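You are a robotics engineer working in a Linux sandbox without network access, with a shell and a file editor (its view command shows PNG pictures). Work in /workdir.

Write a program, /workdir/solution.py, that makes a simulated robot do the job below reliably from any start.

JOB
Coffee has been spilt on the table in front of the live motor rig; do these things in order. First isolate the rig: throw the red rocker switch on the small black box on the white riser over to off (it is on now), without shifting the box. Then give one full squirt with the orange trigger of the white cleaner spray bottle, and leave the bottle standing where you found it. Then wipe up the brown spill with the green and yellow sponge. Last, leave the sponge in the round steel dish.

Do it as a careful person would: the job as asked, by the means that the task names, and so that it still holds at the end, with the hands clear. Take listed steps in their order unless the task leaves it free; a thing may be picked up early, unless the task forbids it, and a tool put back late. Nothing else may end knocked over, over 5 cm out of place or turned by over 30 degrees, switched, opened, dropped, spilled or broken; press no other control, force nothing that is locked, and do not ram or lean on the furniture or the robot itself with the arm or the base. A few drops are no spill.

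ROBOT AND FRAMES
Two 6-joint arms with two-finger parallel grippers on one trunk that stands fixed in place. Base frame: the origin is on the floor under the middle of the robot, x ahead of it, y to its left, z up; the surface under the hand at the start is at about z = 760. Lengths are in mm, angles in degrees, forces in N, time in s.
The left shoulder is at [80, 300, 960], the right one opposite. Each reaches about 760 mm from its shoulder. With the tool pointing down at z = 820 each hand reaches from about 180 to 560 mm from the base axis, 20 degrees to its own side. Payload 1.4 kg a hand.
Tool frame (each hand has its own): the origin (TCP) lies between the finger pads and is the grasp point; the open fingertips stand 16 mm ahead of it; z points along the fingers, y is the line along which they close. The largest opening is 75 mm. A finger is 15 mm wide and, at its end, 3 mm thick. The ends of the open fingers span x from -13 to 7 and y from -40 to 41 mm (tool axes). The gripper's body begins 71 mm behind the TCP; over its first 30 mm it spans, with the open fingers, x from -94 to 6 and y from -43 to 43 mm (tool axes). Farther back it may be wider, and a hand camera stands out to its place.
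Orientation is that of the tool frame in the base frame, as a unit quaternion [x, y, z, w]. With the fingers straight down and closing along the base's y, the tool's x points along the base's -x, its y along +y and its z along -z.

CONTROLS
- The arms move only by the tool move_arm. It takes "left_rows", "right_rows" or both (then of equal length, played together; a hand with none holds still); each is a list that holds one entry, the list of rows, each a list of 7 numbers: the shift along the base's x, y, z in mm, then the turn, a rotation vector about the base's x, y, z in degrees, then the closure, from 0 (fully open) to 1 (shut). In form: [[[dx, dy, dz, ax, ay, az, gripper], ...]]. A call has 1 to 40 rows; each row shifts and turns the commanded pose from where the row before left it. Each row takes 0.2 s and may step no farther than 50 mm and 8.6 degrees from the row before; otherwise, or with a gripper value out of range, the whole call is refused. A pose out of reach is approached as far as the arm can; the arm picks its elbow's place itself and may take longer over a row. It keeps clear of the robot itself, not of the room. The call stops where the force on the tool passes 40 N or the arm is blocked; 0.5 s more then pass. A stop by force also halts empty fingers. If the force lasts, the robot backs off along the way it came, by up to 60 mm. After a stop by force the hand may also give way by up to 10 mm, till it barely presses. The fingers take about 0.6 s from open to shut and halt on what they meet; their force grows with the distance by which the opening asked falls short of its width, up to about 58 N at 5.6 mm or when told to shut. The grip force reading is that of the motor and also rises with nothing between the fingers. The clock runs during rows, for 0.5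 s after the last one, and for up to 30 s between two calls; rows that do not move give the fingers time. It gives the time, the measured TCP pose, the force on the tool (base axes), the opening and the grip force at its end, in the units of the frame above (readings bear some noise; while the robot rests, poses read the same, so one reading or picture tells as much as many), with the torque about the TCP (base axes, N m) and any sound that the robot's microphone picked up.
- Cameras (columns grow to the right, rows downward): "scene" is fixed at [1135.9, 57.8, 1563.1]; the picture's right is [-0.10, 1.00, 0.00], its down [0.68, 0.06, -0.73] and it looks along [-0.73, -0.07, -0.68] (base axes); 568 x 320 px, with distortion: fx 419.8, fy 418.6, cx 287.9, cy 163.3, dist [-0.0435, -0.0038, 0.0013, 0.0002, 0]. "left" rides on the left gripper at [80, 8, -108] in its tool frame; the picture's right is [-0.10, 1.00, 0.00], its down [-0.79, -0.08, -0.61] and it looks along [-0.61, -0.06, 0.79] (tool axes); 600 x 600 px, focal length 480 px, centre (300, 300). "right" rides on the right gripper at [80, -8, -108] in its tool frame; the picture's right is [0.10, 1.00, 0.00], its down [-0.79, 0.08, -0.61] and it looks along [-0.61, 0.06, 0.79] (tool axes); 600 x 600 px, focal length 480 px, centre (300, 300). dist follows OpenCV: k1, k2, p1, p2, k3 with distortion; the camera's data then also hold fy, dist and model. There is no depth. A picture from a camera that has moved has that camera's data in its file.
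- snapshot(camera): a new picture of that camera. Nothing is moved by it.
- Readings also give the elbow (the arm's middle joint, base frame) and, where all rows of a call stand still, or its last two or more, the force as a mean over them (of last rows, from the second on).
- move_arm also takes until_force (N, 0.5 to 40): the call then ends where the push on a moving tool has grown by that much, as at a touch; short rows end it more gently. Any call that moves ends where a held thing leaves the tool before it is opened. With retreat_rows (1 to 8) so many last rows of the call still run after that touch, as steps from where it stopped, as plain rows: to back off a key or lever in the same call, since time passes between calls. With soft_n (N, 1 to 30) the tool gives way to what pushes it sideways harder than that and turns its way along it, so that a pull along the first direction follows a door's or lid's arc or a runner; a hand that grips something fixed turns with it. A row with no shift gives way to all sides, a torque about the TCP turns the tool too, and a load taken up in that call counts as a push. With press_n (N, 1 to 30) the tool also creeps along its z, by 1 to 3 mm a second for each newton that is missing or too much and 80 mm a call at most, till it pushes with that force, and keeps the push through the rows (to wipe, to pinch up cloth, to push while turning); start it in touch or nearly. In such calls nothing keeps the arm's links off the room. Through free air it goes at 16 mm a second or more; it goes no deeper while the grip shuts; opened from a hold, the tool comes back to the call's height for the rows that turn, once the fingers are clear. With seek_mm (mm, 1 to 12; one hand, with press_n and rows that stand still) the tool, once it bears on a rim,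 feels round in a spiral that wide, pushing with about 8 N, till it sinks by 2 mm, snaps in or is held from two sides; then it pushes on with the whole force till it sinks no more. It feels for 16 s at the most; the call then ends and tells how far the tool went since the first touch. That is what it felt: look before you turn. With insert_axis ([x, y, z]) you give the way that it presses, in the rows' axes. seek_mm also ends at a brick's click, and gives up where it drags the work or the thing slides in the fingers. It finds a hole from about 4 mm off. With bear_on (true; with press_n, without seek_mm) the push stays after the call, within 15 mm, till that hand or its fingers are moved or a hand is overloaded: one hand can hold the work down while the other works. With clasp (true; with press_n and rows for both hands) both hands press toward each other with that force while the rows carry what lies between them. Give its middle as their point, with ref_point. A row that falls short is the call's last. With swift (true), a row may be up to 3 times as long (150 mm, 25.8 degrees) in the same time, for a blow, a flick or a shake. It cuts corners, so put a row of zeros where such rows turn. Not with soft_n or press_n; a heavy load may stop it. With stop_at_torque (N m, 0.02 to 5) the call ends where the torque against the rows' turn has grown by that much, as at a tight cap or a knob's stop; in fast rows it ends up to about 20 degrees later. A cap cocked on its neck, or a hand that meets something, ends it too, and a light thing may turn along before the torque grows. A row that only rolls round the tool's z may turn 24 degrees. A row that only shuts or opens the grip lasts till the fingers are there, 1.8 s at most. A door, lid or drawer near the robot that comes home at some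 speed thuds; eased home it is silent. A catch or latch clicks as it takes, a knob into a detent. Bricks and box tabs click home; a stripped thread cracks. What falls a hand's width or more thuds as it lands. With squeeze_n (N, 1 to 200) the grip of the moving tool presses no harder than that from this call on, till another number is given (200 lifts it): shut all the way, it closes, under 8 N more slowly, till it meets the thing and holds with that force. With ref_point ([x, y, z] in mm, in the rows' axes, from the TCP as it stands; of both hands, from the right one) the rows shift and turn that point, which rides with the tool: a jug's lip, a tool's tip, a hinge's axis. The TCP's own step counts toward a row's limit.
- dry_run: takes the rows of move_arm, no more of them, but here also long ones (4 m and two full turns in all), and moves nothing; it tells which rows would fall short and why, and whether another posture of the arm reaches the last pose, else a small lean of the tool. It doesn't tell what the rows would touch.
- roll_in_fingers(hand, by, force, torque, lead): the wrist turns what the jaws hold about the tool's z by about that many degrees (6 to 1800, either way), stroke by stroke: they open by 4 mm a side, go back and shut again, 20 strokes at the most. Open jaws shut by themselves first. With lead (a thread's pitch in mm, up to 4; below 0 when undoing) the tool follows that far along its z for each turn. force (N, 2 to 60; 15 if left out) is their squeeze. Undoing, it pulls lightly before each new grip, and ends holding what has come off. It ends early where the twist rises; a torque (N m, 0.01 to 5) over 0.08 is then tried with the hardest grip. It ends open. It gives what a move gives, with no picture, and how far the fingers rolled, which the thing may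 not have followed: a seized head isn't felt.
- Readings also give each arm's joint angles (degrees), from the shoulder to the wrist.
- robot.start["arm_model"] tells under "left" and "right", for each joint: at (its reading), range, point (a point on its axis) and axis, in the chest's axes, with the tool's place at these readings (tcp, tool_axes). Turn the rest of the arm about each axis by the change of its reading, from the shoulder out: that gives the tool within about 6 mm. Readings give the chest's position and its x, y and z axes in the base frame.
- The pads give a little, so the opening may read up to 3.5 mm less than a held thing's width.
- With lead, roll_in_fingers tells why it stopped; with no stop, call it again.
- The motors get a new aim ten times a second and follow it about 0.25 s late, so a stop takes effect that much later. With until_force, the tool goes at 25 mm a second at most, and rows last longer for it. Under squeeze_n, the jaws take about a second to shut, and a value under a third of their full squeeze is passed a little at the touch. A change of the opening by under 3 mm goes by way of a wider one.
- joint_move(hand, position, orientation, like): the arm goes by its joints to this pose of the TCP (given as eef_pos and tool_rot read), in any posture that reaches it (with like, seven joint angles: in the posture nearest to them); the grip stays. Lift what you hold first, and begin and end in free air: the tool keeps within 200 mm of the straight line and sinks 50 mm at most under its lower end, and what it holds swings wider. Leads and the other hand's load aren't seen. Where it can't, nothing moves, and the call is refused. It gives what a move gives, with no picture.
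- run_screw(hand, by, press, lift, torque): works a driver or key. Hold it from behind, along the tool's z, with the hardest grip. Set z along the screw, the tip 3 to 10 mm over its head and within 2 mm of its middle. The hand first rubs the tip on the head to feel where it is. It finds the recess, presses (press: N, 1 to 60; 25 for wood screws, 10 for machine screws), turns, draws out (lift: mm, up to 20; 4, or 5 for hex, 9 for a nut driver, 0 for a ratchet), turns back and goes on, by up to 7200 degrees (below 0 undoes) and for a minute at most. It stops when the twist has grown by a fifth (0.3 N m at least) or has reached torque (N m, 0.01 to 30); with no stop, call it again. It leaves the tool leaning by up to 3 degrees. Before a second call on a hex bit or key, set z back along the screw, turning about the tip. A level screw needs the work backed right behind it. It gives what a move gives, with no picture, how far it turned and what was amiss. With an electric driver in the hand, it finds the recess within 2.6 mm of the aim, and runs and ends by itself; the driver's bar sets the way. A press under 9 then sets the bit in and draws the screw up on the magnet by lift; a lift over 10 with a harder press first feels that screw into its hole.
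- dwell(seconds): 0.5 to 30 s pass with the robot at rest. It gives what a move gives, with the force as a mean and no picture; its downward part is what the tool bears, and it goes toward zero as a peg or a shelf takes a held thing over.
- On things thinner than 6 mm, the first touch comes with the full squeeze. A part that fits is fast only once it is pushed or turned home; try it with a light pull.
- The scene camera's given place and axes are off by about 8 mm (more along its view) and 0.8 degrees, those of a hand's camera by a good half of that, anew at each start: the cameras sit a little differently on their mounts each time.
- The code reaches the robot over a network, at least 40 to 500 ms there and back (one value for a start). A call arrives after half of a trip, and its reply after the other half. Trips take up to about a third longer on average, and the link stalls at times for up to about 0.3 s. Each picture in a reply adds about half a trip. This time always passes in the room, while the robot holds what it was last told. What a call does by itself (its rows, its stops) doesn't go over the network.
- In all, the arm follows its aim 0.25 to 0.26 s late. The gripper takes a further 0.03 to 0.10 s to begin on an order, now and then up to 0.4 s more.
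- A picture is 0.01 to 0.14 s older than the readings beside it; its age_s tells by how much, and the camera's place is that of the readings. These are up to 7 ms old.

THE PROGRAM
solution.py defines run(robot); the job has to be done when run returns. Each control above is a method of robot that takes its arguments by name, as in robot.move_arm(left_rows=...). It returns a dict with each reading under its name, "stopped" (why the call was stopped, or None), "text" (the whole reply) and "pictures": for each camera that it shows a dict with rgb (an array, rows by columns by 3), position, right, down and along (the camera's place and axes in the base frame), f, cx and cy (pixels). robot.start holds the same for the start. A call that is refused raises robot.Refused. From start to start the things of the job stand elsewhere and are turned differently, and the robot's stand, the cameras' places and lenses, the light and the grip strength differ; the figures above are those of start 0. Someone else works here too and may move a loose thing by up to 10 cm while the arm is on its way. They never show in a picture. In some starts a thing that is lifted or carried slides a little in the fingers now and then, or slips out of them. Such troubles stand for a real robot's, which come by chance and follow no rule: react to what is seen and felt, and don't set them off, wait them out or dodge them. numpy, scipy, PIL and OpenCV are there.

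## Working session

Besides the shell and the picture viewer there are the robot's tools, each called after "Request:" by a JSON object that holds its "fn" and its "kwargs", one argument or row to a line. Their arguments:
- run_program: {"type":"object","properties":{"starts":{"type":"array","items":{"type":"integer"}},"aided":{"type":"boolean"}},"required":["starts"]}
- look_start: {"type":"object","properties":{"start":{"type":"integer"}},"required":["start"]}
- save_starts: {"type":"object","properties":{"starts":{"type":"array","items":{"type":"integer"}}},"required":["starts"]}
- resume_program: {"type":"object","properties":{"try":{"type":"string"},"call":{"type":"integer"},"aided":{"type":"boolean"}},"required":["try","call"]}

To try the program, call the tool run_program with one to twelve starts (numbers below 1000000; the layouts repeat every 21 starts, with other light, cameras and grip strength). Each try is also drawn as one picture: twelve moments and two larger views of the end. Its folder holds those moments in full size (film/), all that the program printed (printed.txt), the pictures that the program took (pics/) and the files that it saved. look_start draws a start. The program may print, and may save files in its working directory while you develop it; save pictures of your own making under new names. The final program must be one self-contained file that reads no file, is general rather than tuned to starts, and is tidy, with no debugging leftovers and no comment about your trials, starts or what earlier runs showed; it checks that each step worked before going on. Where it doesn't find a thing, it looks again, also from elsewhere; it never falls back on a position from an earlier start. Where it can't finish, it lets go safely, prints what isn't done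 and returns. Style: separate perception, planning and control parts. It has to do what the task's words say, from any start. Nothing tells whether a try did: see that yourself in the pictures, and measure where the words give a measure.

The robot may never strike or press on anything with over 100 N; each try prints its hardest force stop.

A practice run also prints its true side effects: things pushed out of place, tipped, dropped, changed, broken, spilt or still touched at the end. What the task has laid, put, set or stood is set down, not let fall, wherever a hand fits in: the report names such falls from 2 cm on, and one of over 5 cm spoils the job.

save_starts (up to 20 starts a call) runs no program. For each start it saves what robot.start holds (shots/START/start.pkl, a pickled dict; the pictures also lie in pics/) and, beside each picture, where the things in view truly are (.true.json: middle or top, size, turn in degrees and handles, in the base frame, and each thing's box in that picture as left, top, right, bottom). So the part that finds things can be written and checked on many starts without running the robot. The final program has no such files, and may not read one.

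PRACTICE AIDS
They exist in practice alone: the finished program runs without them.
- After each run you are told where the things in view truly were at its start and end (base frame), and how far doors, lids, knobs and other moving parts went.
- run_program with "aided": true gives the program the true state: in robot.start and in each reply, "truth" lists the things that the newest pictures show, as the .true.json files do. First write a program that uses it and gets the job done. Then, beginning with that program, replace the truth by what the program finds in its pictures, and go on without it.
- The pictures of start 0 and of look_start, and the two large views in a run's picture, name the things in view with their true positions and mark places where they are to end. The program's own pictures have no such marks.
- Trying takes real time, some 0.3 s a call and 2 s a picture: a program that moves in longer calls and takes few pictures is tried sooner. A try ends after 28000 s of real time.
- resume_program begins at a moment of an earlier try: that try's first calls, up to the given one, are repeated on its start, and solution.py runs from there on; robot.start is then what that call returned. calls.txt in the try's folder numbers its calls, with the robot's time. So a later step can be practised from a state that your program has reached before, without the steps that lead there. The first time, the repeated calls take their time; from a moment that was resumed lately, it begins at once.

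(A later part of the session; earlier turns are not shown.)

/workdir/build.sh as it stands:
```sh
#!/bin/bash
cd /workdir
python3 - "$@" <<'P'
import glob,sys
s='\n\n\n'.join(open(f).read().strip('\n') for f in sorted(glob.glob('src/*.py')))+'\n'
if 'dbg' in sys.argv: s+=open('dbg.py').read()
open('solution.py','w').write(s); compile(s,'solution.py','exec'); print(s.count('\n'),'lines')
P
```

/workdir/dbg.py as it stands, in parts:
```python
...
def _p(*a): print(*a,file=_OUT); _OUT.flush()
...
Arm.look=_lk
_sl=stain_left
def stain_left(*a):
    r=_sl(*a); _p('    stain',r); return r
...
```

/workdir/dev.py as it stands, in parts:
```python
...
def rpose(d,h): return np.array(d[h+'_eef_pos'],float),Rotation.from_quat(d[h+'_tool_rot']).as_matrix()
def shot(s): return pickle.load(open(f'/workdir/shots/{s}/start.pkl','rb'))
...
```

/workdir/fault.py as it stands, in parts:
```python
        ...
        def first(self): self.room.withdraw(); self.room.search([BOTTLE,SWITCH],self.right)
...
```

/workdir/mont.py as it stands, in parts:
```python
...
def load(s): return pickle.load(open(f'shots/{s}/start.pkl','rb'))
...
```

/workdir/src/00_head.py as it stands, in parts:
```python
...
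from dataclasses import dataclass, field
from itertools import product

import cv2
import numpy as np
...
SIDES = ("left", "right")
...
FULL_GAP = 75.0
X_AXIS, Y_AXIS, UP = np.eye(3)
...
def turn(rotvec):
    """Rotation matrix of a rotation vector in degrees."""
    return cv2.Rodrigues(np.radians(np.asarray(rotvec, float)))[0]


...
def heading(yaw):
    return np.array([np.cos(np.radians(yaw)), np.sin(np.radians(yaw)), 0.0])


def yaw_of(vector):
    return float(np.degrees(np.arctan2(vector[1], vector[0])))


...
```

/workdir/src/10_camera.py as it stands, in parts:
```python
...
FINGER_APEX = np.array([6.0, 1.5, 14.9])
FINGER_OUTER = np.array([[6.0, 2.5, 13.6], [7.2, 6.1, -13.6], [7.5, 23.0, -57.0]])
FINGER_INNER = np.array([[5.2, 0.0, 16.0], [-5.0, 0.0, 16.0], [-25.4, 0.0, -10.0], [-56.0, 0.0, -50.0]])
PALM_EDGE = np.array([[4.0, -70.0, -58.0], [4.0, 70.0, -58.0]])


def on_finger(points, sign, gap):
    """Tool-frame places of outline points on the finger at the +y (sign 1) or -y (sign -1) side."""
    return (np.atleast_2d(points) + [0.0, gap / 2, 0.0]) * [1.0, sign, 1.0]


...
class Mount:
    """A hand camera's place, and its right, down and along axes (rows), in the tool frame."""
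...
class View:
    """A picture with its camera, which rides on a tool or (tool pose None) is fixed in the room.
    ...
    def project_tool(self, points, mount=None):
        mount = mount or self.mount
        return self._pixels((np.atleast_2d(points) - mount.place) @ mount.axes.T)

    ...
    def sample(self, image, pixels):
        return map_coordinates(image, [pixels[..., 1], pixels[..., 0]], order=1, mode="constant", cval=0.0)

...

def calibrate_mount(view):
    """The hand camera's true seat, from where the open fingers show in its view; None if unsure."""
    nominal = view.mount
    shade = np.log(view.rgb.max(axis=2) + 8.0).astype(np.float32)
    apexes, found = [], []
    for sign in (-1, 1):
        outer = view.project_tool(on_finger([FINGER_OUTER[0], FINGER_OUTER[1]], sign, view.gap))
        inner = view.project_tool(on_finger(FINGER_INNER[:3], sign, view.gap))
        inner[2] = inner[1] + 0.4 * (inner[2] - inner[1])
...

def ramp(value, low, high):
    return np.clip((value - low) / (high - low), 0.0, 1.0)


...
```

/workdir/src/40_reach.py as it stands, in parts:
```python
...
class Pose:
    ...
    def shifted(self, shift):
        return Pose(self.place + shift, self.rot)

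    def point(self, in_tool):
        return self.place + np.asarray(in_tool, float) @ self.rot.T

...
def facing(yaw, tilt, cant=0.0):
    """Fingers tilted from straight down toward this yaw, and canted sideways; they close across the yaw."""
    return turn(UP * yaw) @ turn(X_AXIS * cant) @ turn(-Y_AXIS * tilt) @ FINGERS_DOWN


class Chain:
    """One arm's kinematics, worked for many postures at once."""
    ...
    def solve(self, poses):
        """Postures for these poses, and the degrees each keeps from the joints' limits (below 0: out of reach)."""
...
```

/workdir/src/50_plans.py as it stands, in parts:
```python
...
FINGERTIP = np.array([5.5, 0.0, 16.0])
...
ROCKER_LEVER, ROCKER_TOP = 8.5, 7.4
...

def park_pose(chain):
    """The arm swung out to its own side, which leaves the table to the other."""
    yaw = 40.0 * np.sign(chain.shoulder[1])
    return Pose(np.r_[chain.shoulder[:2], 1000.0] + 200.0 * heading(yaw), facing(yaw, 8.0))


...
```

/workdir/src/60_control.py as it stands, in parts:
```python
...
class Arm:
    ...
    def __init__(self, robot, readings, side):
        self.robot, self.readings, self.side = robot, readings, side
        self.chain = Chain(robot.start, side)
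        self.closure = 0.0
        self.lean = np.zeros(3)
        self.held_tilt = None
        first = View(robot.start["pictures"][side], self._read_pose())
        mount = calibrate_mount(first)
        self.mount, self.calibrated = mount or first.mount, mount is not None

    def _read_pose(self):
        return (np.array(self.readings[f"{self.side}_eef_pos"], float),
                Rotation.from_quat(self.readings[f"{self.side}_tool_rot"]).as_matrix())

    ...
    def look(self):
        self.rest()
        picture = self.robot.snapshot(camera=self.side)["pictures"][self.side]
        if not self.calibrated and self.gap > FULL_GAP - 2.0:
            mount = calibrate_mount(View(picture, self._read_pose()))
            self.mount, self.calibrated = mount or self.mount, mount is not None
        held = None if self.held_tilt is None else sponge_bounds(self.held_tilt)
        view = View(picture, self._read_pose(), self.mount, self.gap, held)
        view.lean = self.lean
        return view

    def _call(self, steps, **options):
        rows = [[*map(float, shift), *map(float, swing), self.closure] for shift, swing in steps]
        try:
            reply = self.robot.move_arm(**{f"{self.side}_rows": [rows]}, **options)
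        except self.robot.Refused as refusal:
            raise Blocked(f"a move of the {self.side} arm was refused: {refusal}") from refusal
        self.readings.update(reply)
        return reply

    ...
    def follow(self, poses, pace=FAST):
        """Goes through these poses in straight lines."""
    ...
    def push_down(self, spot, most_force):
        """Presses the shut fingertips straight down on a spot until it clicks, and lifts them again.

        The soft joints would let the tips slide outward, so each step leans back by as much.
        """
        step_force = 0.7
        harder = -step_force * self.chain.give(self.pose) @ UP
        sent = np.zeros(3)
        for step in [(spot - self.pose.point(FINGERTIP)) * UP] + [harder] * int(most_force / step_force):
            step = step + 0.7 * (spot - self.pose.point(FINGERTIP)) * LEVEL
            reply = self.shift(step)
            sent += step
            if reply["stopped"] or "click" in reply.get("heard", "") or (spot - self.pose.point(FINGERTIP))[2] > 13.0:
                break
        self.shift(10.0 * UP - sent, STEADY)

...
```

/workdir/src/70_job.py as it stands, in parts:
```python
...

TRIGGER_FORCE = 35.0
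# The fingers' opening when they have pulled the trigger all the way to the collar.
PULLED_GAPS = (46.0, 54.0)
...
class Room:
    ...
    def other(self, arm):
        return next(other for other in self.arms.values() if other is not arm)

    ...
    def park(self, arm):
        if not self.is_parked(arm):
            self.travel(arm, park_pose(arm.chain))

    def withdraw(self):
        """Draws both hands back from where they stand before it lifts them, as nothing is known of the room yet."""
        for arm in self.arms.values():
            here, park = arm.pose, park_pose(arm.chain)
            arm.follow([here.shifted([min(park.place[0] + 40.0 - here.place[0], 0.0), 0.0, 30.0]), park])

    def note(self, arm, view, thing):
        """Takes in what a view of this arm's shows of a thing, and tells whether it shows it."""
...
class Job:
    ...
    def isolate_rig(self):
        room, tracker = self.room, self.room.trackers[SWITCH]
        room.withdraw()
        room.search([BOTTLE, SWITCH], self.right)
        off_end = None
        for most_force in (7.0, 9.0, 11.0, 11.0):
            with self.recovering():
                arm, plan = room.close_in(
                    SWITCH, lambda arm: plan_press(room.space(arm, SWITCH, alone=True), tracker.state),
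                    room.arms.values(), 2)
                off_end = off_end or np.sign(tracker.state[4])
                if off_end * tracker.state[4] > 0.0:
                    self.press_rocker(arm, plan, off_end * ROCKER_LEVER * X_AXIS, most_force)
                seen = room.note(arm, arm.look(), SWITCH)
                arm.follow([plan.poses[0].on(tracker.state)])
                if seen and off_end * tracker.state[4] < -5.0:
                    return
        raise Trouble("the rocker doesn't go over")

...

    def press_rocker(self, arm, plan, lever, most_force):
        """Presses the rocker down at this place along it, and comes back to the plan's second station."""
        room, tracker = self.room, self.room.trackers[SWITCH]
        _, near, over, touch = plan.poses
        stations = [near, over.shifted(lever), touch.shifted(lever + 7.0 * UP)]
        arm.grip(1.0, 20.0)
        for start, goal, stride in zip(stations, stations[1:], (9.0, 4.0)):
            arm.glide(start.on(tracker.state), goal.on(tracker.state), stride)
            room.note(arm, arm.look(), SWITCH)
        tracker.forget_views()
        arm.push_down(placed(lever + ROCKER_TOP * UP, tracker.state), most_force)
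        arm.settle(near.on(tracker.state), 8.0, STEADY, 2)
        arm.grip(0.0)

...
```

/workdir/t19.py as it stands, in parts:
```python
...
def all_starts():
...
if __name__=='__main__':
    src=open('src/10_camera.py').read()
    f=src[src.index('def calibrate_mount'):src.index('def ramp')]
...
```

```bash
cd /workdir && cp -r src /tmp/src_before_cal && python3 - <<'E'
s=open('src/10_camera.py').read()
a=s.index('def calibrate_mount'); b=s.index('def ramp')
new='''def find_finger(views, mount, sign, span):
    """The pixel of one open finger's apex, looked for so many pixels round where this mount has it.

    The finger keeps its place in all views of a hand camera while the ground behind it changes.
    Also gives how clearly it stands out.
    """
    view = views[0]
    outer = view.project_tool(on_finger(FINGER_OUTER[:2], sign, FULL_GAP), mount)
    inner = view.project_tool(on_finger(FINGER_INNER[:3], sign, FULL_GAP), mount)
    corners = [outer[1], outer[0], inner[0], inner[1], inner[1] + 0.4 * (inner[2] - inner[1])]
    points, normals = [], []
    for a, b in zip(corners, corners[1:]):
        length = np.linalg.norm(b - a)
        along = (b - a) / length
        for step in np.arange(1.0, length, 2.0):
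            points.append(a + along * step)
            normals.append(-sign * np.array([along[1], -along[0]]))
    points, normals = np.array(points), np.array(normals)
    shades = [np.log(each.rgb.max(axis=2) + 8.0).astype(np.float32) for each in views]
    best = np.zeros(2)
    for reach, pitch in ((span, 1.5), (2.0, 0.25)):
        steps = np.arange(-reach, reach + 0.01, pitch)
        shifts = best + np.array(list(product(steps, steps)))
        at = points + shifts[:, None]
        contrast = [view.sample(shade, at + 1.5 * normals) - view.sample(shade, at - 1.5 * normals) for shade in shades]
        score = np.clip(contrast, -0.3, 1.0).mean(axis=(0, 2))
        best = shifts[np.argmax(score)]
    return view.project_tool(on_finger(FINGER_APEX, sign, FULL_GAP), mount)[0] + best, float(score.max())


def calibrate_mount(views):
    """A hand camera's true seat, from where the open fingers show in its views, and how clearly they do."""
    view = views[0]
    apexes = np.vstack([on_finger(FINGER_APEX, sign, FULL_GAP) for sign in (-1, 1)])

    def mount_at(x):
        return Mount(view.mount.place + x[:3] @ view.mount.axes, turn(x[3:]) @ view.mount.axes)

    def misfit(x, pixels):
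        return np.r_[(view.project_tool(apexes, mount_at(x)) - pixels).ravel() / 0.5, x / MOUNT_SPREAD]

    mount = view.mount
    for span in (54.0, 6.0):
        pixels, clarity = zip(*(find_finger(views, mount, sign, span) for sign in (-1, 1)))
        fit = least_squares(misfit, np.zeros(6), args=(pixels,))
        mount = mount_at(fit.x)
    return (mount, min(clarity)) if np.abs(fit.fun).max() < 6.0 else (view.mount, 0.0)


'''
s=s[:a]+new+s[b:]
s=s.replace('''PALM_EDGE = np.array([[4.0, -70.0, -58.0], [4.0, 70.0, -58.0]])
''','''PALM_EDGE = np.array([[4.0, -70.0, -58.0], [4.0, 70.0, -58.0]])
# How far a hand camera may be off its given seat: along its right, down and along axes, then in turn.
MOUNT_SPREAD = np.array([3.5, 3.5, 6.0, 0.5, 0.5, 0.5])
''')
open('src/10_camera.py','w').write(s)
E
cat > t20.py <<'E'
from dev import *
import os
from PIL import Image
from multiprocessing import Pool
def one(r):
    out=[]
    S,M=pickle.load(open(r+'/moves.pkl','rb')); D=pickle.load(open(r+'/views.pkl','rb'))
    for h in SIDES:
        pic=json.load(open(f'{r}/pics/000_{h}.json')); pic['rgb']=np.array(Image.open(f'{r}/pics/000_{h}.png').convert('RGB'))
        vs=[View(pic,rpose(S,h))]+[View(d[1],d[2]) for d in D if d[0]==h and d[4]>74.4][:12]
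        if len(vs)<4: continue
        used=[d[3] for d in D if d[0]==h][-1]
        ref,c=calibrate_mount(vs)
        def tip(m): return m.axes@(np.array([6,0,15])-m.place)
        t=f"{os.path.basename(r)} {h[0]} n{len(vs)} c{c:.2f} off {tip(ref)-tip(vs[0].mount)} old {np.linalg.norm(tip(Mount(*used))-tip(ref)):.1f} |"
        for n in (1,2,3,4):
            m,c=calibrate_mount(vs[:n]); t+=f" {np.linalg.norm(tip(m)-tip(ref)):.1f}({c:.2f})"
        out.append(t)
    return out
R=[r for r in sorted(glob.glob('runs/02[0139]*')) if os.path.exists(r+'/views.pkl')]
with Pool(os.cpu_count()) as p:
    for o in p.map(one,R):
        for t in o: print(t)
E
nproc; time python3 t20.py
```

```text
2
020_start106 l n9 c0.82 off [-1.3 -2.4 -3.6] old 0.5 | 0.1(0.71) 0.1(0.84) 0.1(0.73) 0.1(0.79)
020_start106 r n13 c0.42 off [-4.9  1.2 -1.2] old 0.4 | 0.9(0.64) 0.2(0.39) 5.1(0.25) 4.5(0.23)
020_start107 l n11 c0.87 off [ 5.3  1.8 -7.8] old 1.7 | 0.1(0.84) 0.3(0.91) 0.3(0.90) 0.3(0.90)
020_start107 r n13 c0.47 off [-0.7  2.7  3.6] old 0.8 | 0.8(0.65) 0.4(0.38) 1.7(0.24) 4.5(0.00)
020_start108 l n13 c0.56 off [-0.9  0.7 -4.5] old 0.5 | 0.3(0.39) 1.6(0.17) 4.7(0.00) 4.7(0.00)
020_start108 r n7 c0.67 off [-3.6 -0.4  0.2] old 0.2 | 0.3(0.63) 0.0(0.57) 0.1(0.61) 0.1(0.64)
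020_start109 l n12 c0.78 off [0.9 1.7 6.7] old 0.6 | 0.2(0.40) 0.3(0.67) 0.0(0.75) 0.0(0.79)
020_start109 r n13 c0.47 off [-0.2  2.8 -4.1] old 0.2 | 0.6(0.66) 0.4(0.36) 6.6(0.24) 6.7(0.24)
020_start110 l n13 c0.86 off [ 0.6 -0.3 -9.4] old 1.5 | 0.1(0.91) 0.0(0.94) 0.2(0.85) 0.1(0.87)
020_start110 r n13 c0.52 off [ 0.1  0.9 -7.7] old 0.7 | 0.5(0.64) 0.2(0.43) 0.3(0.30) 4.9(0.27)
020_start112 l n11 c0.91 off [ 0.4 -0.5 -0.6] old 0.3 | 0.1(0.87) 0.0(0.87) 0.0(0.90) 0.0(0.90)
020_start112 r n13 c0.45 off [ 4.2  1.7 -3.2] old 0.5 | 0.8(0.62) 0.5(0.35) 0.8(0.27) 5.6(0.00)
020_start113 l n13 c0.56 off [ 0.6 -0.3 -2.4] old 0.3 | 0.3(0.54) 2.5(0.00) 2.5(0.00) 2.5(0.00)
020_start113 r n10 c0.61 off [ 0.8  1.7 -2.9] old 0.2 | 0.1(0.55) 0.1(0.51) 0.1(0.53) 0.1(0.54)
020_start114 l n11 c0.91 off [-4.2 -0.9 -1.6] old 0.3 | 0.0(0.89) 0.0(0.94) 0.0(0.93) 0.0(0.93)
020_start114 r n13 c0.50 off [-0.7 -0.4 -3.4] old 0.5 | 0.9(0.65) 0.4(0.39) 3.5(0.00) 3.5(0.00)
021_start115 l n12 c0.78 off [ 0.8 -1.2 -6.5] old 1.1 | 0.2(0.65) 0.1(0.80) 0.0(0.86) 0.0(0.88)
021_start115 r n13 c0.43 off [-1.4 -2.3 -5.5] old 0.7 | 0.2(0.67) 0.1(0.37) 0.0(0.37) 0.0(0.42)
021_start116 l n12 c0.84 off [ 1.1 -2.  -2.1] old 0.3 | 0.1(0.82) 0.1(0.91) 0.1(0.92) 0.1(0.93)
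021_start116 r n13 c0.41 off [ 1.   0.6 -3. ] old 0.4 | 0.4(0.70) 0.2(0.45) 2.3(0.29) 2.2(0.29)
021_start117 l n13 c0.72 off [ 1.1 -0.8  5.2] old 0.2 | 0.2(0.38) 0.2(0.52) 0.2(0.57) 0.2(0.58)
021_start117 r n10 c0.32 off [-0.7 -0.1 -9. ] old 0.7 | 0.5(0.64) 0.5(0.41) 5.2(0.26) 5.1(0.24)
021_start119 l n13 c0.58 off [ 2.5 -0.5 -1.7] old 0.4 | 0.3(0.51) 0.6(0.26) 3.0(0.00) 3.0(0.00)
021_start119 r n13 c0.75 off [-3.2  2.4  0.2] old 0.1 | 0.2(0.63) 0.1(0.46) 0.2(0.55) 0.1(0.60)
021_start121 l n10 c0.85 off [-0.1  3.3 -3.1] old 0.3 | 0.1(0.51) 0.3(0.75) 0.1(0.82) 0.0(0.86)
021_start121 r n10 c0.39 off [-1.7 -2.7  1.9] old 0.5 | 0.3(0.64) 0.1(0.43) 0.0(0.31) 0.7(0.27)
021_start122 l n13 c0.60 off [-1.6 -4.2  3.8] old 0.8 | 0.4(0.34) 0.4(0.62) 0.4(0.63) 0.4(0.50)
021_start122 r n7 c0.64 off [ 6.8 -1.3  0. ] old 0.4 | 0.1(0.62) 0.3(0.42) 0.4(0.27) 0.2(0.43)
021_start124 l n10 c0.84 off [-2.6  1.1 -8.2] old 1.1 | 0.1(0.51) 0.0(0.75) 0.1(0.82) 0.1(0.86)
021_start124 r n13 c0.53 off [-0.7 -7.2 -4.2] old 0.6 | 0.3(0.75) 0.2(0.72) 0.2(0.54) 0.4(0.46)
023_start2001 l n11 c0.76 off [ 1.  -1.9  1.5] old 0.2 | 0.1(0.95) 0.2(0.83) 0.1(0.88) 0.1(0.90)
023_start2001 r n9 c0.41 off [ 2.4  2.1 -4.7] old 0.4 | 0.8(0.68) 0.5(0.40) 0.6(0.28) 5.7(0.00)
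023_start2002 l n12 c0.89 off [-2.4  7.7 -2.7] old 0.5 | 0.2(0.82) 0.0(0.88) 0.0(0.90) 0.0(0.91)
023_start2002 r n13 c0.47 off [ 2.   0.3 -5.7] old 0.6 | 0.9(0.67) 0.6(0.38) 0.7(0.27) 6.0(0.00)
023_start2003 l n13 c0.55 off [-5.8 -0.3  4.7] old 0.6 | 0.3(0.51) 7.4(0.00) 7.4(0.00) 7.4(0.00)
023_start2003 r n11 c0.60 off [ -5.7   1.9 -11.2] old 1.6 | 0.4(0.53) 0.2(0.64) 0.1(0.60) 0.1(0.60)
023_start2004 l n13 c0.83 off [ -3.3  -2.2 -11.3] old 2.3 | 0.1(0.94) 0.0(0.95) 0.0(0.94) 0.0(0.94)
023_start2004 r n13 c0.47 off [ 2.6  0.6 -5.5] old 0.5 | 0.5(0.60) 0.3(0.39) 0.2(0.25) 0.1(0.21)
023_start2005 l n13 c0.80 off [-2.1 -4.9 -6.7] old 1.1 | 0.1(0.56) 0.2(0.55) 0.1(0.69) 0.1(0.75)
023_start2005 r n13 c0.51 off [-1.1 -0.1 -9.1] old 1.3 | 0.4(0.73) 0.2(0.44) 2.0(0.33) 0.4(0.37)
023_start2006 l n12 c0.85 off [0.4 3.  0.6] old 0.1 | 0.2(0.80) 0.1(0.89) 0.1(0.91) 0.0(0.93)
023_start2006 r n13 c0.47 off [ 0.4 -1.2 -0.3] old 0.4 | 0.7(0.69) 0.2(0.45) 0.1(0.30) 3.2(0.32)
023_start2007 l n13 c0.63 off [ 0.4 -1.   3.8] old 0.4 | 0.2(0.33) 0.2(0.47) 0.2(0.49) 0.2(0.52)
023_start2007 r n9 c0.38 off [-0.9 -0.1  8.7] old 0.5 | 0.4(0.69) 0.3(0.42) 0.4(0.30) 3.5(0.27)
023_start2008 l n13 c0.49 off [-3.5  4.3  6.7] old 1.1 | 0.0(0.47) 0.0(0.40) 0.2(0.26) 0.3(0.21)
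023_start2008 r n13 c0.75 off [ 0.5 -3.2  3.7] old 0.6 | 0.3(0.59) 0.0(0.37) 0.0(0.51) 0.0(0.57)
029_start3012 l n12 c0.89 off [1.4 1.3 4.2] old 0.1 | 0.1(0.93) 0.0(0.95) 0.1(0.95) 0.1(0.96)
029_start3012 r n13 c0.45 off [ 0.2  3.5 -8.9] old 0.5 | 0.6(0.64) 0.4(0.44) 9.6(0.00) 2.4(0.20)
029_start3013 l n13 c0.78 off [ 3.4  3.2 -4. ] old 0.6 | 0.1(0.74) 0.0(0.86) 0.0(0.89) 0.0(0.91)
029_start3013 r n13 c0.52 off [1.1 4.8 6.2] old 1.2 | 0.3(0.60) 0.2(0.46) 0.1(0.47) 0.3(0.47)
029_start3014 l n13 c0.86 off [-1.  -3.3 -3.7] old 0.7 | 0.2(0.84) 0.1(0.90) 0.0(0.92) 0.0(0.92)
029_start3014 r n13 c0.47 off [ -0.7   1.2 -11. ] old 1.3 | 0.6(0.70) 0.6(0.48) 5.3(0.28) 2.0(0.30)
029_start3015 l n13 c0.65 off [-1.4 -4.8  0.9] old 0.4 | 0.0(0.37) 0.2(0.52) 0.2(0.57) 0.2(0.61)
029_start3015 r n4 c0.24 off [ 1.6 -3.3 -1.1] old 6.4 | 7.2(0.72) 7.1(0.43) 3.4(0.32) 0.0(0.24)
029_start3016 l n13 c0.48 off [-0.4  6.2 -6.6] old 0.4 | 0.4(0.49) 0.2(0.44) 0.1(0.27) 0.1(0.22)
029_start3016 r n13 c0.70 off [ 0.4 -0.4 -0.5] old 0.2 | 0.2(0.56) 0.0(0.38) 0.1(0.49) 0.1(0.54)
029_start3017 l n13 c0.20 off [-5.  -5.9  7.5] old 10.8 | 10.8(0.00) 10.8(0.00) 10.8(0.00) 10.8(0.00)
029_start3018 l n13 c0.66 off [ 4.8  4.5 -1.3] old 0.3 | 0.2(0.88) 0.1(0.50) 0.1(0.39) 6.7(0.00)
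029_start3018 r n10 c0.70 off [ 4.1 -3.3 -2. ] old 0.3 | 0.3(0.58) 0.3(0.45) 0.3(0.54) 0.3(0.58)
029_start3019 l n13 c0.84 off [-0.6  1.5  0.9] old 0.2 | 0.2(0.47) 0.1(0.73) 0.1(0.82) 0.0(0.86)
029_start3019 r n13 c0.49 off [ 1.3  1.3 -1.6] old 0.2 | 0.5(0.65) 0.2(0.49) 0.0(0.32) 2.4(0.00)
real	1m21.917s
user	2m20.954s
sys	0m9.383s
```

```bash
cd /workdir && cat > t21.py <<'E'
from dev import *
import os
from PIL import Image
from multiprocessing import Pool
def one(r):
    out=[]
    S,M=pickle.load(open(r+'/moves.pkl','rb')); D=pickle.load(open(r+'/views.pkl','rb'))
    for h in SIDES:
        pic=json.load(open(f'{r}/pics/000_{h}.json')); pic['rgb']=np.array(Image.open(f'{r}/pics/000_{h}.png').convert('RGB'))
        vs=[View(pic,rpose(S,h))]+[View(d[1],d[2]) for d in D if d[0]==h and d[4]>74.4]
        res=[calibrate_mount([v]) for v in vs]
        def tip(m): return m.axes@(np.array([6,0,15])-m.place)
        ref=max(res,key=lambda x:x[1])[0]
        for k,(v,(m,c)) in enumerate(zip(vs,res)):
            out.append((os.path.basename(r),h,k,c,np.linalg.norm(tip(m)-tip(ref)),np.degrees(np.arccos(-v.rot[2,2])),v.tcp[2]))
    return out
R=[r for r in sorted(glob.glob('runs/02[139]*')) if os.path.exists(r+'/views.pkl')]
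with Pool(2) as p: O=[t for o in p.map(one,R) for t in o]
pickle.dump(O,open('/tmp/cal.pkl','wb'))
A=np.array([o[2:] for o in O])
for lo in np.arange(0,1,.1):
    k=(A[:,1]>=lo)&(A[:,1]<lo+.1001)
    if k.any(): print(f'{lo:.1f} n{k.sum()} err med {np.median(A[k,2]):.1f} max {A[k,2].max():.1f}', np.sort(A[k,2])[-4:])
k=(A[:,3]<27)&(A[:,4]>960); print('high table views',np.sort(A[k,1]).round(2).tolist())
print('start',np.sort(A[A[:,0]==0,1]).round(2).tolist())
E
time python3 t21.py
```

```text
0.0 n125 err med 6.7 max 19.6 [19.5 19.5 19.5 19.6]
0.2 n20 err med 7.7 max 24.9 [20.5 21.4 22.8 24.9]
0.3 n36 err med 2.3 max 20.2 [14.4 14.9 16.3 20.2]
0.4 n31 err med 0.7 max 20.1 [ 4.4 11.2 16.1 20.1]
0.5 n54 err med 0.3 max 1.3 [1.1 1.2 1.2 1.3]
0.6 n82 err med 0.2 max 1.0 [0.7 0.7 0.8 1. ]
0.7 n64 err med 0.2 max 1.0 [0.6 0.8 0.8 1. ]
0.8 n57 err med 0.2 max 0.8 [0.5 0.5 0.5 0.8]
0.9 n145 err med 0.1 max 0.9 [0.6 0.6 0.7 0.9]
high table views [0.0, 0.0, 0.0, 0.0, 0.0, 0.23, 0.25, 0.25, 0.27, 0.31, 0.38, 0.4, 0.4, 0.41, 0.42, 0.42, 0.44, 0.44, 0.45, 0.48, 0.49, 0.51, 0.53, 0.54, 0.55, 0.55, 0.55, 0.59, 0.61, 0.61, 0.61, 0.61, 0.62, 0.63, 0.63, 0.66, 0.67, 0.7, 0.7, 0.72, 0.74, 0.77, 0.79, 0.79, 0.79, 0.8, 0.81, 0.81, 0.82, 0.82, 0.82, 0.83, 0.83, 0.83, 0.83, 0.84, 0.84, 0.84, 0.85, 0.85, 0.86, 0.86, 0.86, 0.86, 0.86, 0.86, 0.88, 0.88, 0.89, 0.89, 0.89, 0.89, 0.91, 0.91, 0.92, 0.92, 0.92, 0.93, 0.93, 0.94, 0.94, 0.94, 0.94, 0.94, 0.95, 0.95, 0.95, 0.95, 0.95, 0.95, 0.95, 0.96, 0.96, 0.96, 0.96, 0.96, 0.96, 0.96, 0.97, 0.97, 0.97, 0.97, 0.97, 0.97, 0.97, 0.97, 0.98, 0.98, 0.98, 0.98, 0.98, 0.98, 0.98, 0.99, 0.99, 0.99]
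start [0.0, 0.33, 0.34, 0.37, 0.38, 0.47, 0.47, 0.48, 0.49, 0.51, 0.51, 0.51, 0.51, 0.53, 0.56, 0.56, 0.58, 0.59, 0.6, 0.6, 0.62, 0.63, 0.64, 0.64, 0.64, 0.65, 0.65, 0.67, 0.67, 0.68, 0.69, 0.69, 0.7, 0.7, 0.72, 0.73, 0.74, 0.75, 0.8, 0.82, 0.82, 0.84, 0.88, 0.93, 0.94, 0.95]
real	0m46.229s
user	1m16.494s
sys	0m5.567s
```

```bash
cd /workdir && python3 - <<'E'
s=open('src/10_camera.py').read()
a=s.index('def find_finger'); b=s.index('def ramp')
new='''def find_finger(view, mount, sign, span):
    """How clearly one open finger stands out, and the pixel of its apex.

    It is looked for within `span` pixels of where a camera on this mount would show it.
    """
    outer = view.project_tool(on_finger(FINGER_OUTER[:2], sign, FULL_GAP), mount)
    inner = view.project_tool(on_finger(FINGER_INNER[:3], sign, FULL_GAP), mount)
    corners = [outer[1], outer[0], inner[0], inner[1], inner[1] + 0.4 * (inner[2] - inner[1])]
    points, normals = [], []
    for a, b in zip(corners, corners[1:]):
        length = np.linalg.norm(b - a)
        along = (b - a) / length
        for step in np.arange(1.0, length, 2.0):
            points.append(a + along * step)
            normals.append(-sign * np.array([along[1], -along[0]]))
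    points, normals = np.array(points), np.array(normals)
    shade = np.log(view.rgb.max(axis=2) + 8.0).astype(np.float32)
    best = np.zeros(2)
    for reach, pitch in ((span, 1.5), (2.0, 0.25)):
        steps = np.arange(-reach, reach + 0.01, pitch)
        shifts = best + np.array(list(product(steps, steps)))
        at = points + shifts[:, None]
        contrast = view.sample(shade, at + 1.5 * normals) - view.sample(shade, at - 1.5 * normals)
        score = np.clip(contrast, -0.3, 1.0).mean(axis=1)
        best = shifts[np.argmax(score)]
    return float(score.max()), view.project_tool(on_finger(FINGER_APEX, sign, FULL_GAP), mount)[0] + best


def calibrate_mount(views):
    """A hand camera's true seat, from where the open fingers show in its views, and how clearly they do (0 to 1).

    Each finger is taken from the view in which it stands out most.
    """
    given = views[0].mount
    apexes = np.vstack([on_finger(FINGER_APEX, sign, FULL_GAP) for sign in (-1, 1)])

    def mount_at(x):
        return Mount(given.place + x[:3] @ given.axes, turn(x[3:]) @ given.axes)

    def misfit(x, pixels):
        return np.r_[(views[0].project_tool(apexes, mount_at(x)) - pixels).ravel() / 0.5, x / MOUNT_SPREAD]

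    mount = given
    for span in (54.0, 6.0):
        clarity, pixels = zip(*(max((find_finger(view, mount, sign, span) for view in views), key=itemgetter(0))
                                for sign in (-1, 1)))
        fit = least_squares(misfit, np.zeros(6), args=(pixels,))
        mount = mount_at(fit.x)
    return (mount, min(clarity)) if np.abs(fit.fun).max() < 6.0 else (given, 0.0)


'''
open('src/10_camera.py','w').write(s[:a]+new+s[b:])

s=open('src/00_head.py').read()
s=s.replace("from itertools import product\n","from itertools import product\nfrom operator import itemgetter\n")
open('src/00_head.py','w').write(s)

s=open('src/60_control.py').read()
s=s.replace('''        first = View(robot.start["pictures"][side], self._read_pose())
        mount = calibrate_mount(first)
        self.mount, self.calibrated = mount or first.mount, mount is not None
''','''        self.first_view = View(robot.start["pictures"][side], self._read_pose())
        self.mount = self.first_view.mount
''')
s=s.replace('''        if not self.calibrated and self.gap > FULL_GAP - 2.0:
            mount = calibrate_mount(View(picture, self._read_pose()))
            self.mount, self.calibrated = mount or self.mount, mount is not None
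''','')
s=s.replace('''    def _call(self, steps, **options):
''','''    def calibrate(self, poses):
        """Finds the camera's true seat, looking from as many of these poses as it takes to see the fingers clearly."""
        views = [self.first_view]
        self.mount, clarity = calibrate_mount(views)
        for pose in poses:
            if clarity > 0.6:
                return
            self.follow([pose])
            views.append(self.look())
            self.mount, clarity = calibrate_mount(views)

    def _call(self, steps, **options):
''')
s=s.replace('''            sent += step
            if reply["stopped"] or "click" in reply.get("heard", "") or (spot - self.pose.point(FINGERTIP))[2] > 13.0:
''','''            # After a stop the commanded pose is where the tool is, so there is nothing to take back.
            sent = np.zeros(3) if reply["stopped"] else sent + step
            if reply["stopped"] or "click" in reply.get("heard", "") or (spot - self.pose.point(FINGERTIP))[2] > 11.0:
''')
open('src/60_control.py','w').write(s)

s=open('src/50_plans.py').read()
s=s.replace('''def park_pose(chain):
    """The arm swung out to its own side, which leaves the table to the other."""
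    yaw = 40.0 * np.sign(chain.shoulder[1])
    return Pose(np.r_[chain.shoulder[:2], 1000.0] + 200.0 * heading(yaw), facing(yaw, 8.0))
''','''def park_pose(chain, yaw=40.0, tilt=8.0):
    """The arm swung out to its own side, which leaves the table to the other; the yaw counts outward."""
    outward = np.sign(chain.shoulder[1])
    return Pose(np.r_[chain.shoulder[:2], 1000.0] + 200.0 * heading(40.0 * outward), facing(yaw * outward, tilt))


def backdrops(chain):
    """Poses at the arm's parking place, each with another stretch of table behind the fingers."""
    return [park_pose(chain, yaw, tilt) for yaw, tilt in ((40, 8), (15, 0), (55, 0), (20, 20), (35, -8))]
''')
open('src/50_plans.py','w').write(s)

s=open('src/70_job.py').read()
s=s.replace('''            arm.follow([here.shifted([min(park.place[0] + 40.0 - here.place[0], 0.0), 0.0, 30.0]), park])
''','''            arm.follow([here.shifted([min(park.place[0] + 40.0 - here.place[0], 0.0), 0.0, 30.0]), park])
            arm.calibrate(backdrops(arm.chain))
''')
s=s.replace('''        for most_force in (7.0, 9.0, 11.0, 11.0):
''','''        # The camera tells the rocker's distance least well, so later attempts aim a little farther or nearer.
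        for farther in (0.0, 0.0, 7.0, -7.0, 0.0):
''')
s=s.replace('''                    self.press_rocker(arm, plan, off_end * ROCKER_LEVER * X_AXIS, most_force)
''','''                    ahead = heading(yaw_of(plan.poses[0].rot[:, 2]))
                    self.press_rocker(arm, plan, off_end * ROCKER_LEVER * X_AXIS + farther * ahead)
''')
s=s.replace("def press_rocker(self, arm, plan, lever, most_force):","def press_rocker(self, arm, plan, lever):")
s=s.replace("tracker.state), most_force)","tracker.state), ROCKER_FORCE)")
s=s.replace("TRIGGER_FORCE = 35.0\n","ROCKER_FORCE, TRIGGER_FORCE = 7.5, 35.0\n")
open('src/70_job.py','w').write(s)
E
grep -n "calibrat" -r src *.py | grep -v "^t[0-9]\|solution" ; cat > t22.py <<'E'
from dev import *
from t19 import all_starts
d=shot(0)
for h in SIDES:
    c=Chain(d,h); print(c.solve(backdrops(c))[1])
for s,d in all_starts().items():
    for h in SIDES:
        v=View(d[h][0],d[h][1]); m,c=calibrate_mount([v])
        if c<.3: print(s,h,c,v.mount.axes@(m.place-v.mount.place))
E
python3 t22.py
```

```text
src/10_camera.py:138:def calibrate_mount(views):
src/60_control.py:65:    def calibrate(self, poses):
src/60_control.py:68:        self.mount, clarity = calibrate_mount(views)
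src/60_control.py:74:            self.mount, clarity = calibrate_mount(views)
src/70_job.py:73:            arm.calibrate(backdrops(arm.chain))
dev.py:9:    m=calibrate_mount(View(d0['pictures'][h],rpose(d0,h))); out=[]; d=dict(s)
t_find.py:6:    m={h:calibrate_mount(View(d0['pictures'][h],rpose(d0,h))) for h in SIDES}; d=dict(s); out=[]
[13.6  7.6  7.7 21.3  2. ]
[13.6  7.6  7.7 21.3  2. ]
3017 left 0.0 [0. 0. 0.]
```

```bash
cd /workdir && python3 - <<'E'
s=open('src/50_plans.py').read()
s=s.replace("((40, 8), (15, 0), (55, 0), (20, 20), (35, -8))","((40, 8), (15, 2), (55, 2), (20, 20), (0, 10))")
open('src/50_plans.py','w').write(s)
s=open('src/70_job.py').read()
s=s.replace('''    def withdraw(self):
        """Draws both hands back from where they stand before it lifts them, as nothing is known of the room yet."""
''','''    def get_ready(self):
        """Parks the arms and calibrates their cameras. As the room is still unknown, the hands go back before up."""
''').replace("room.withdraw()","room.get_ready()")
open('src/70_job.py','w').write(s)
s=open('dbg.py').read()
s=s.replace("_sl=stain_left\n","""_cm=calibrate_mount
def calibrate_mount(views):
    m,c=_cm(views); g=views[0].mount; _p('    mount',len(views),f'{c:.2f}',g.axes@(m.place-g.place)); return m,c
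_sl=stain_left
""")
open('dbg.py','w').write(s)
E
python3 -c "
from dev import *
c=Chain(shot(0),'left'); print(c.solve(backdrops(c))[1])"; ./build.sh dbg
```

```text
[13.6  9.   9.1 21.3 12.9]
1774 lines
```

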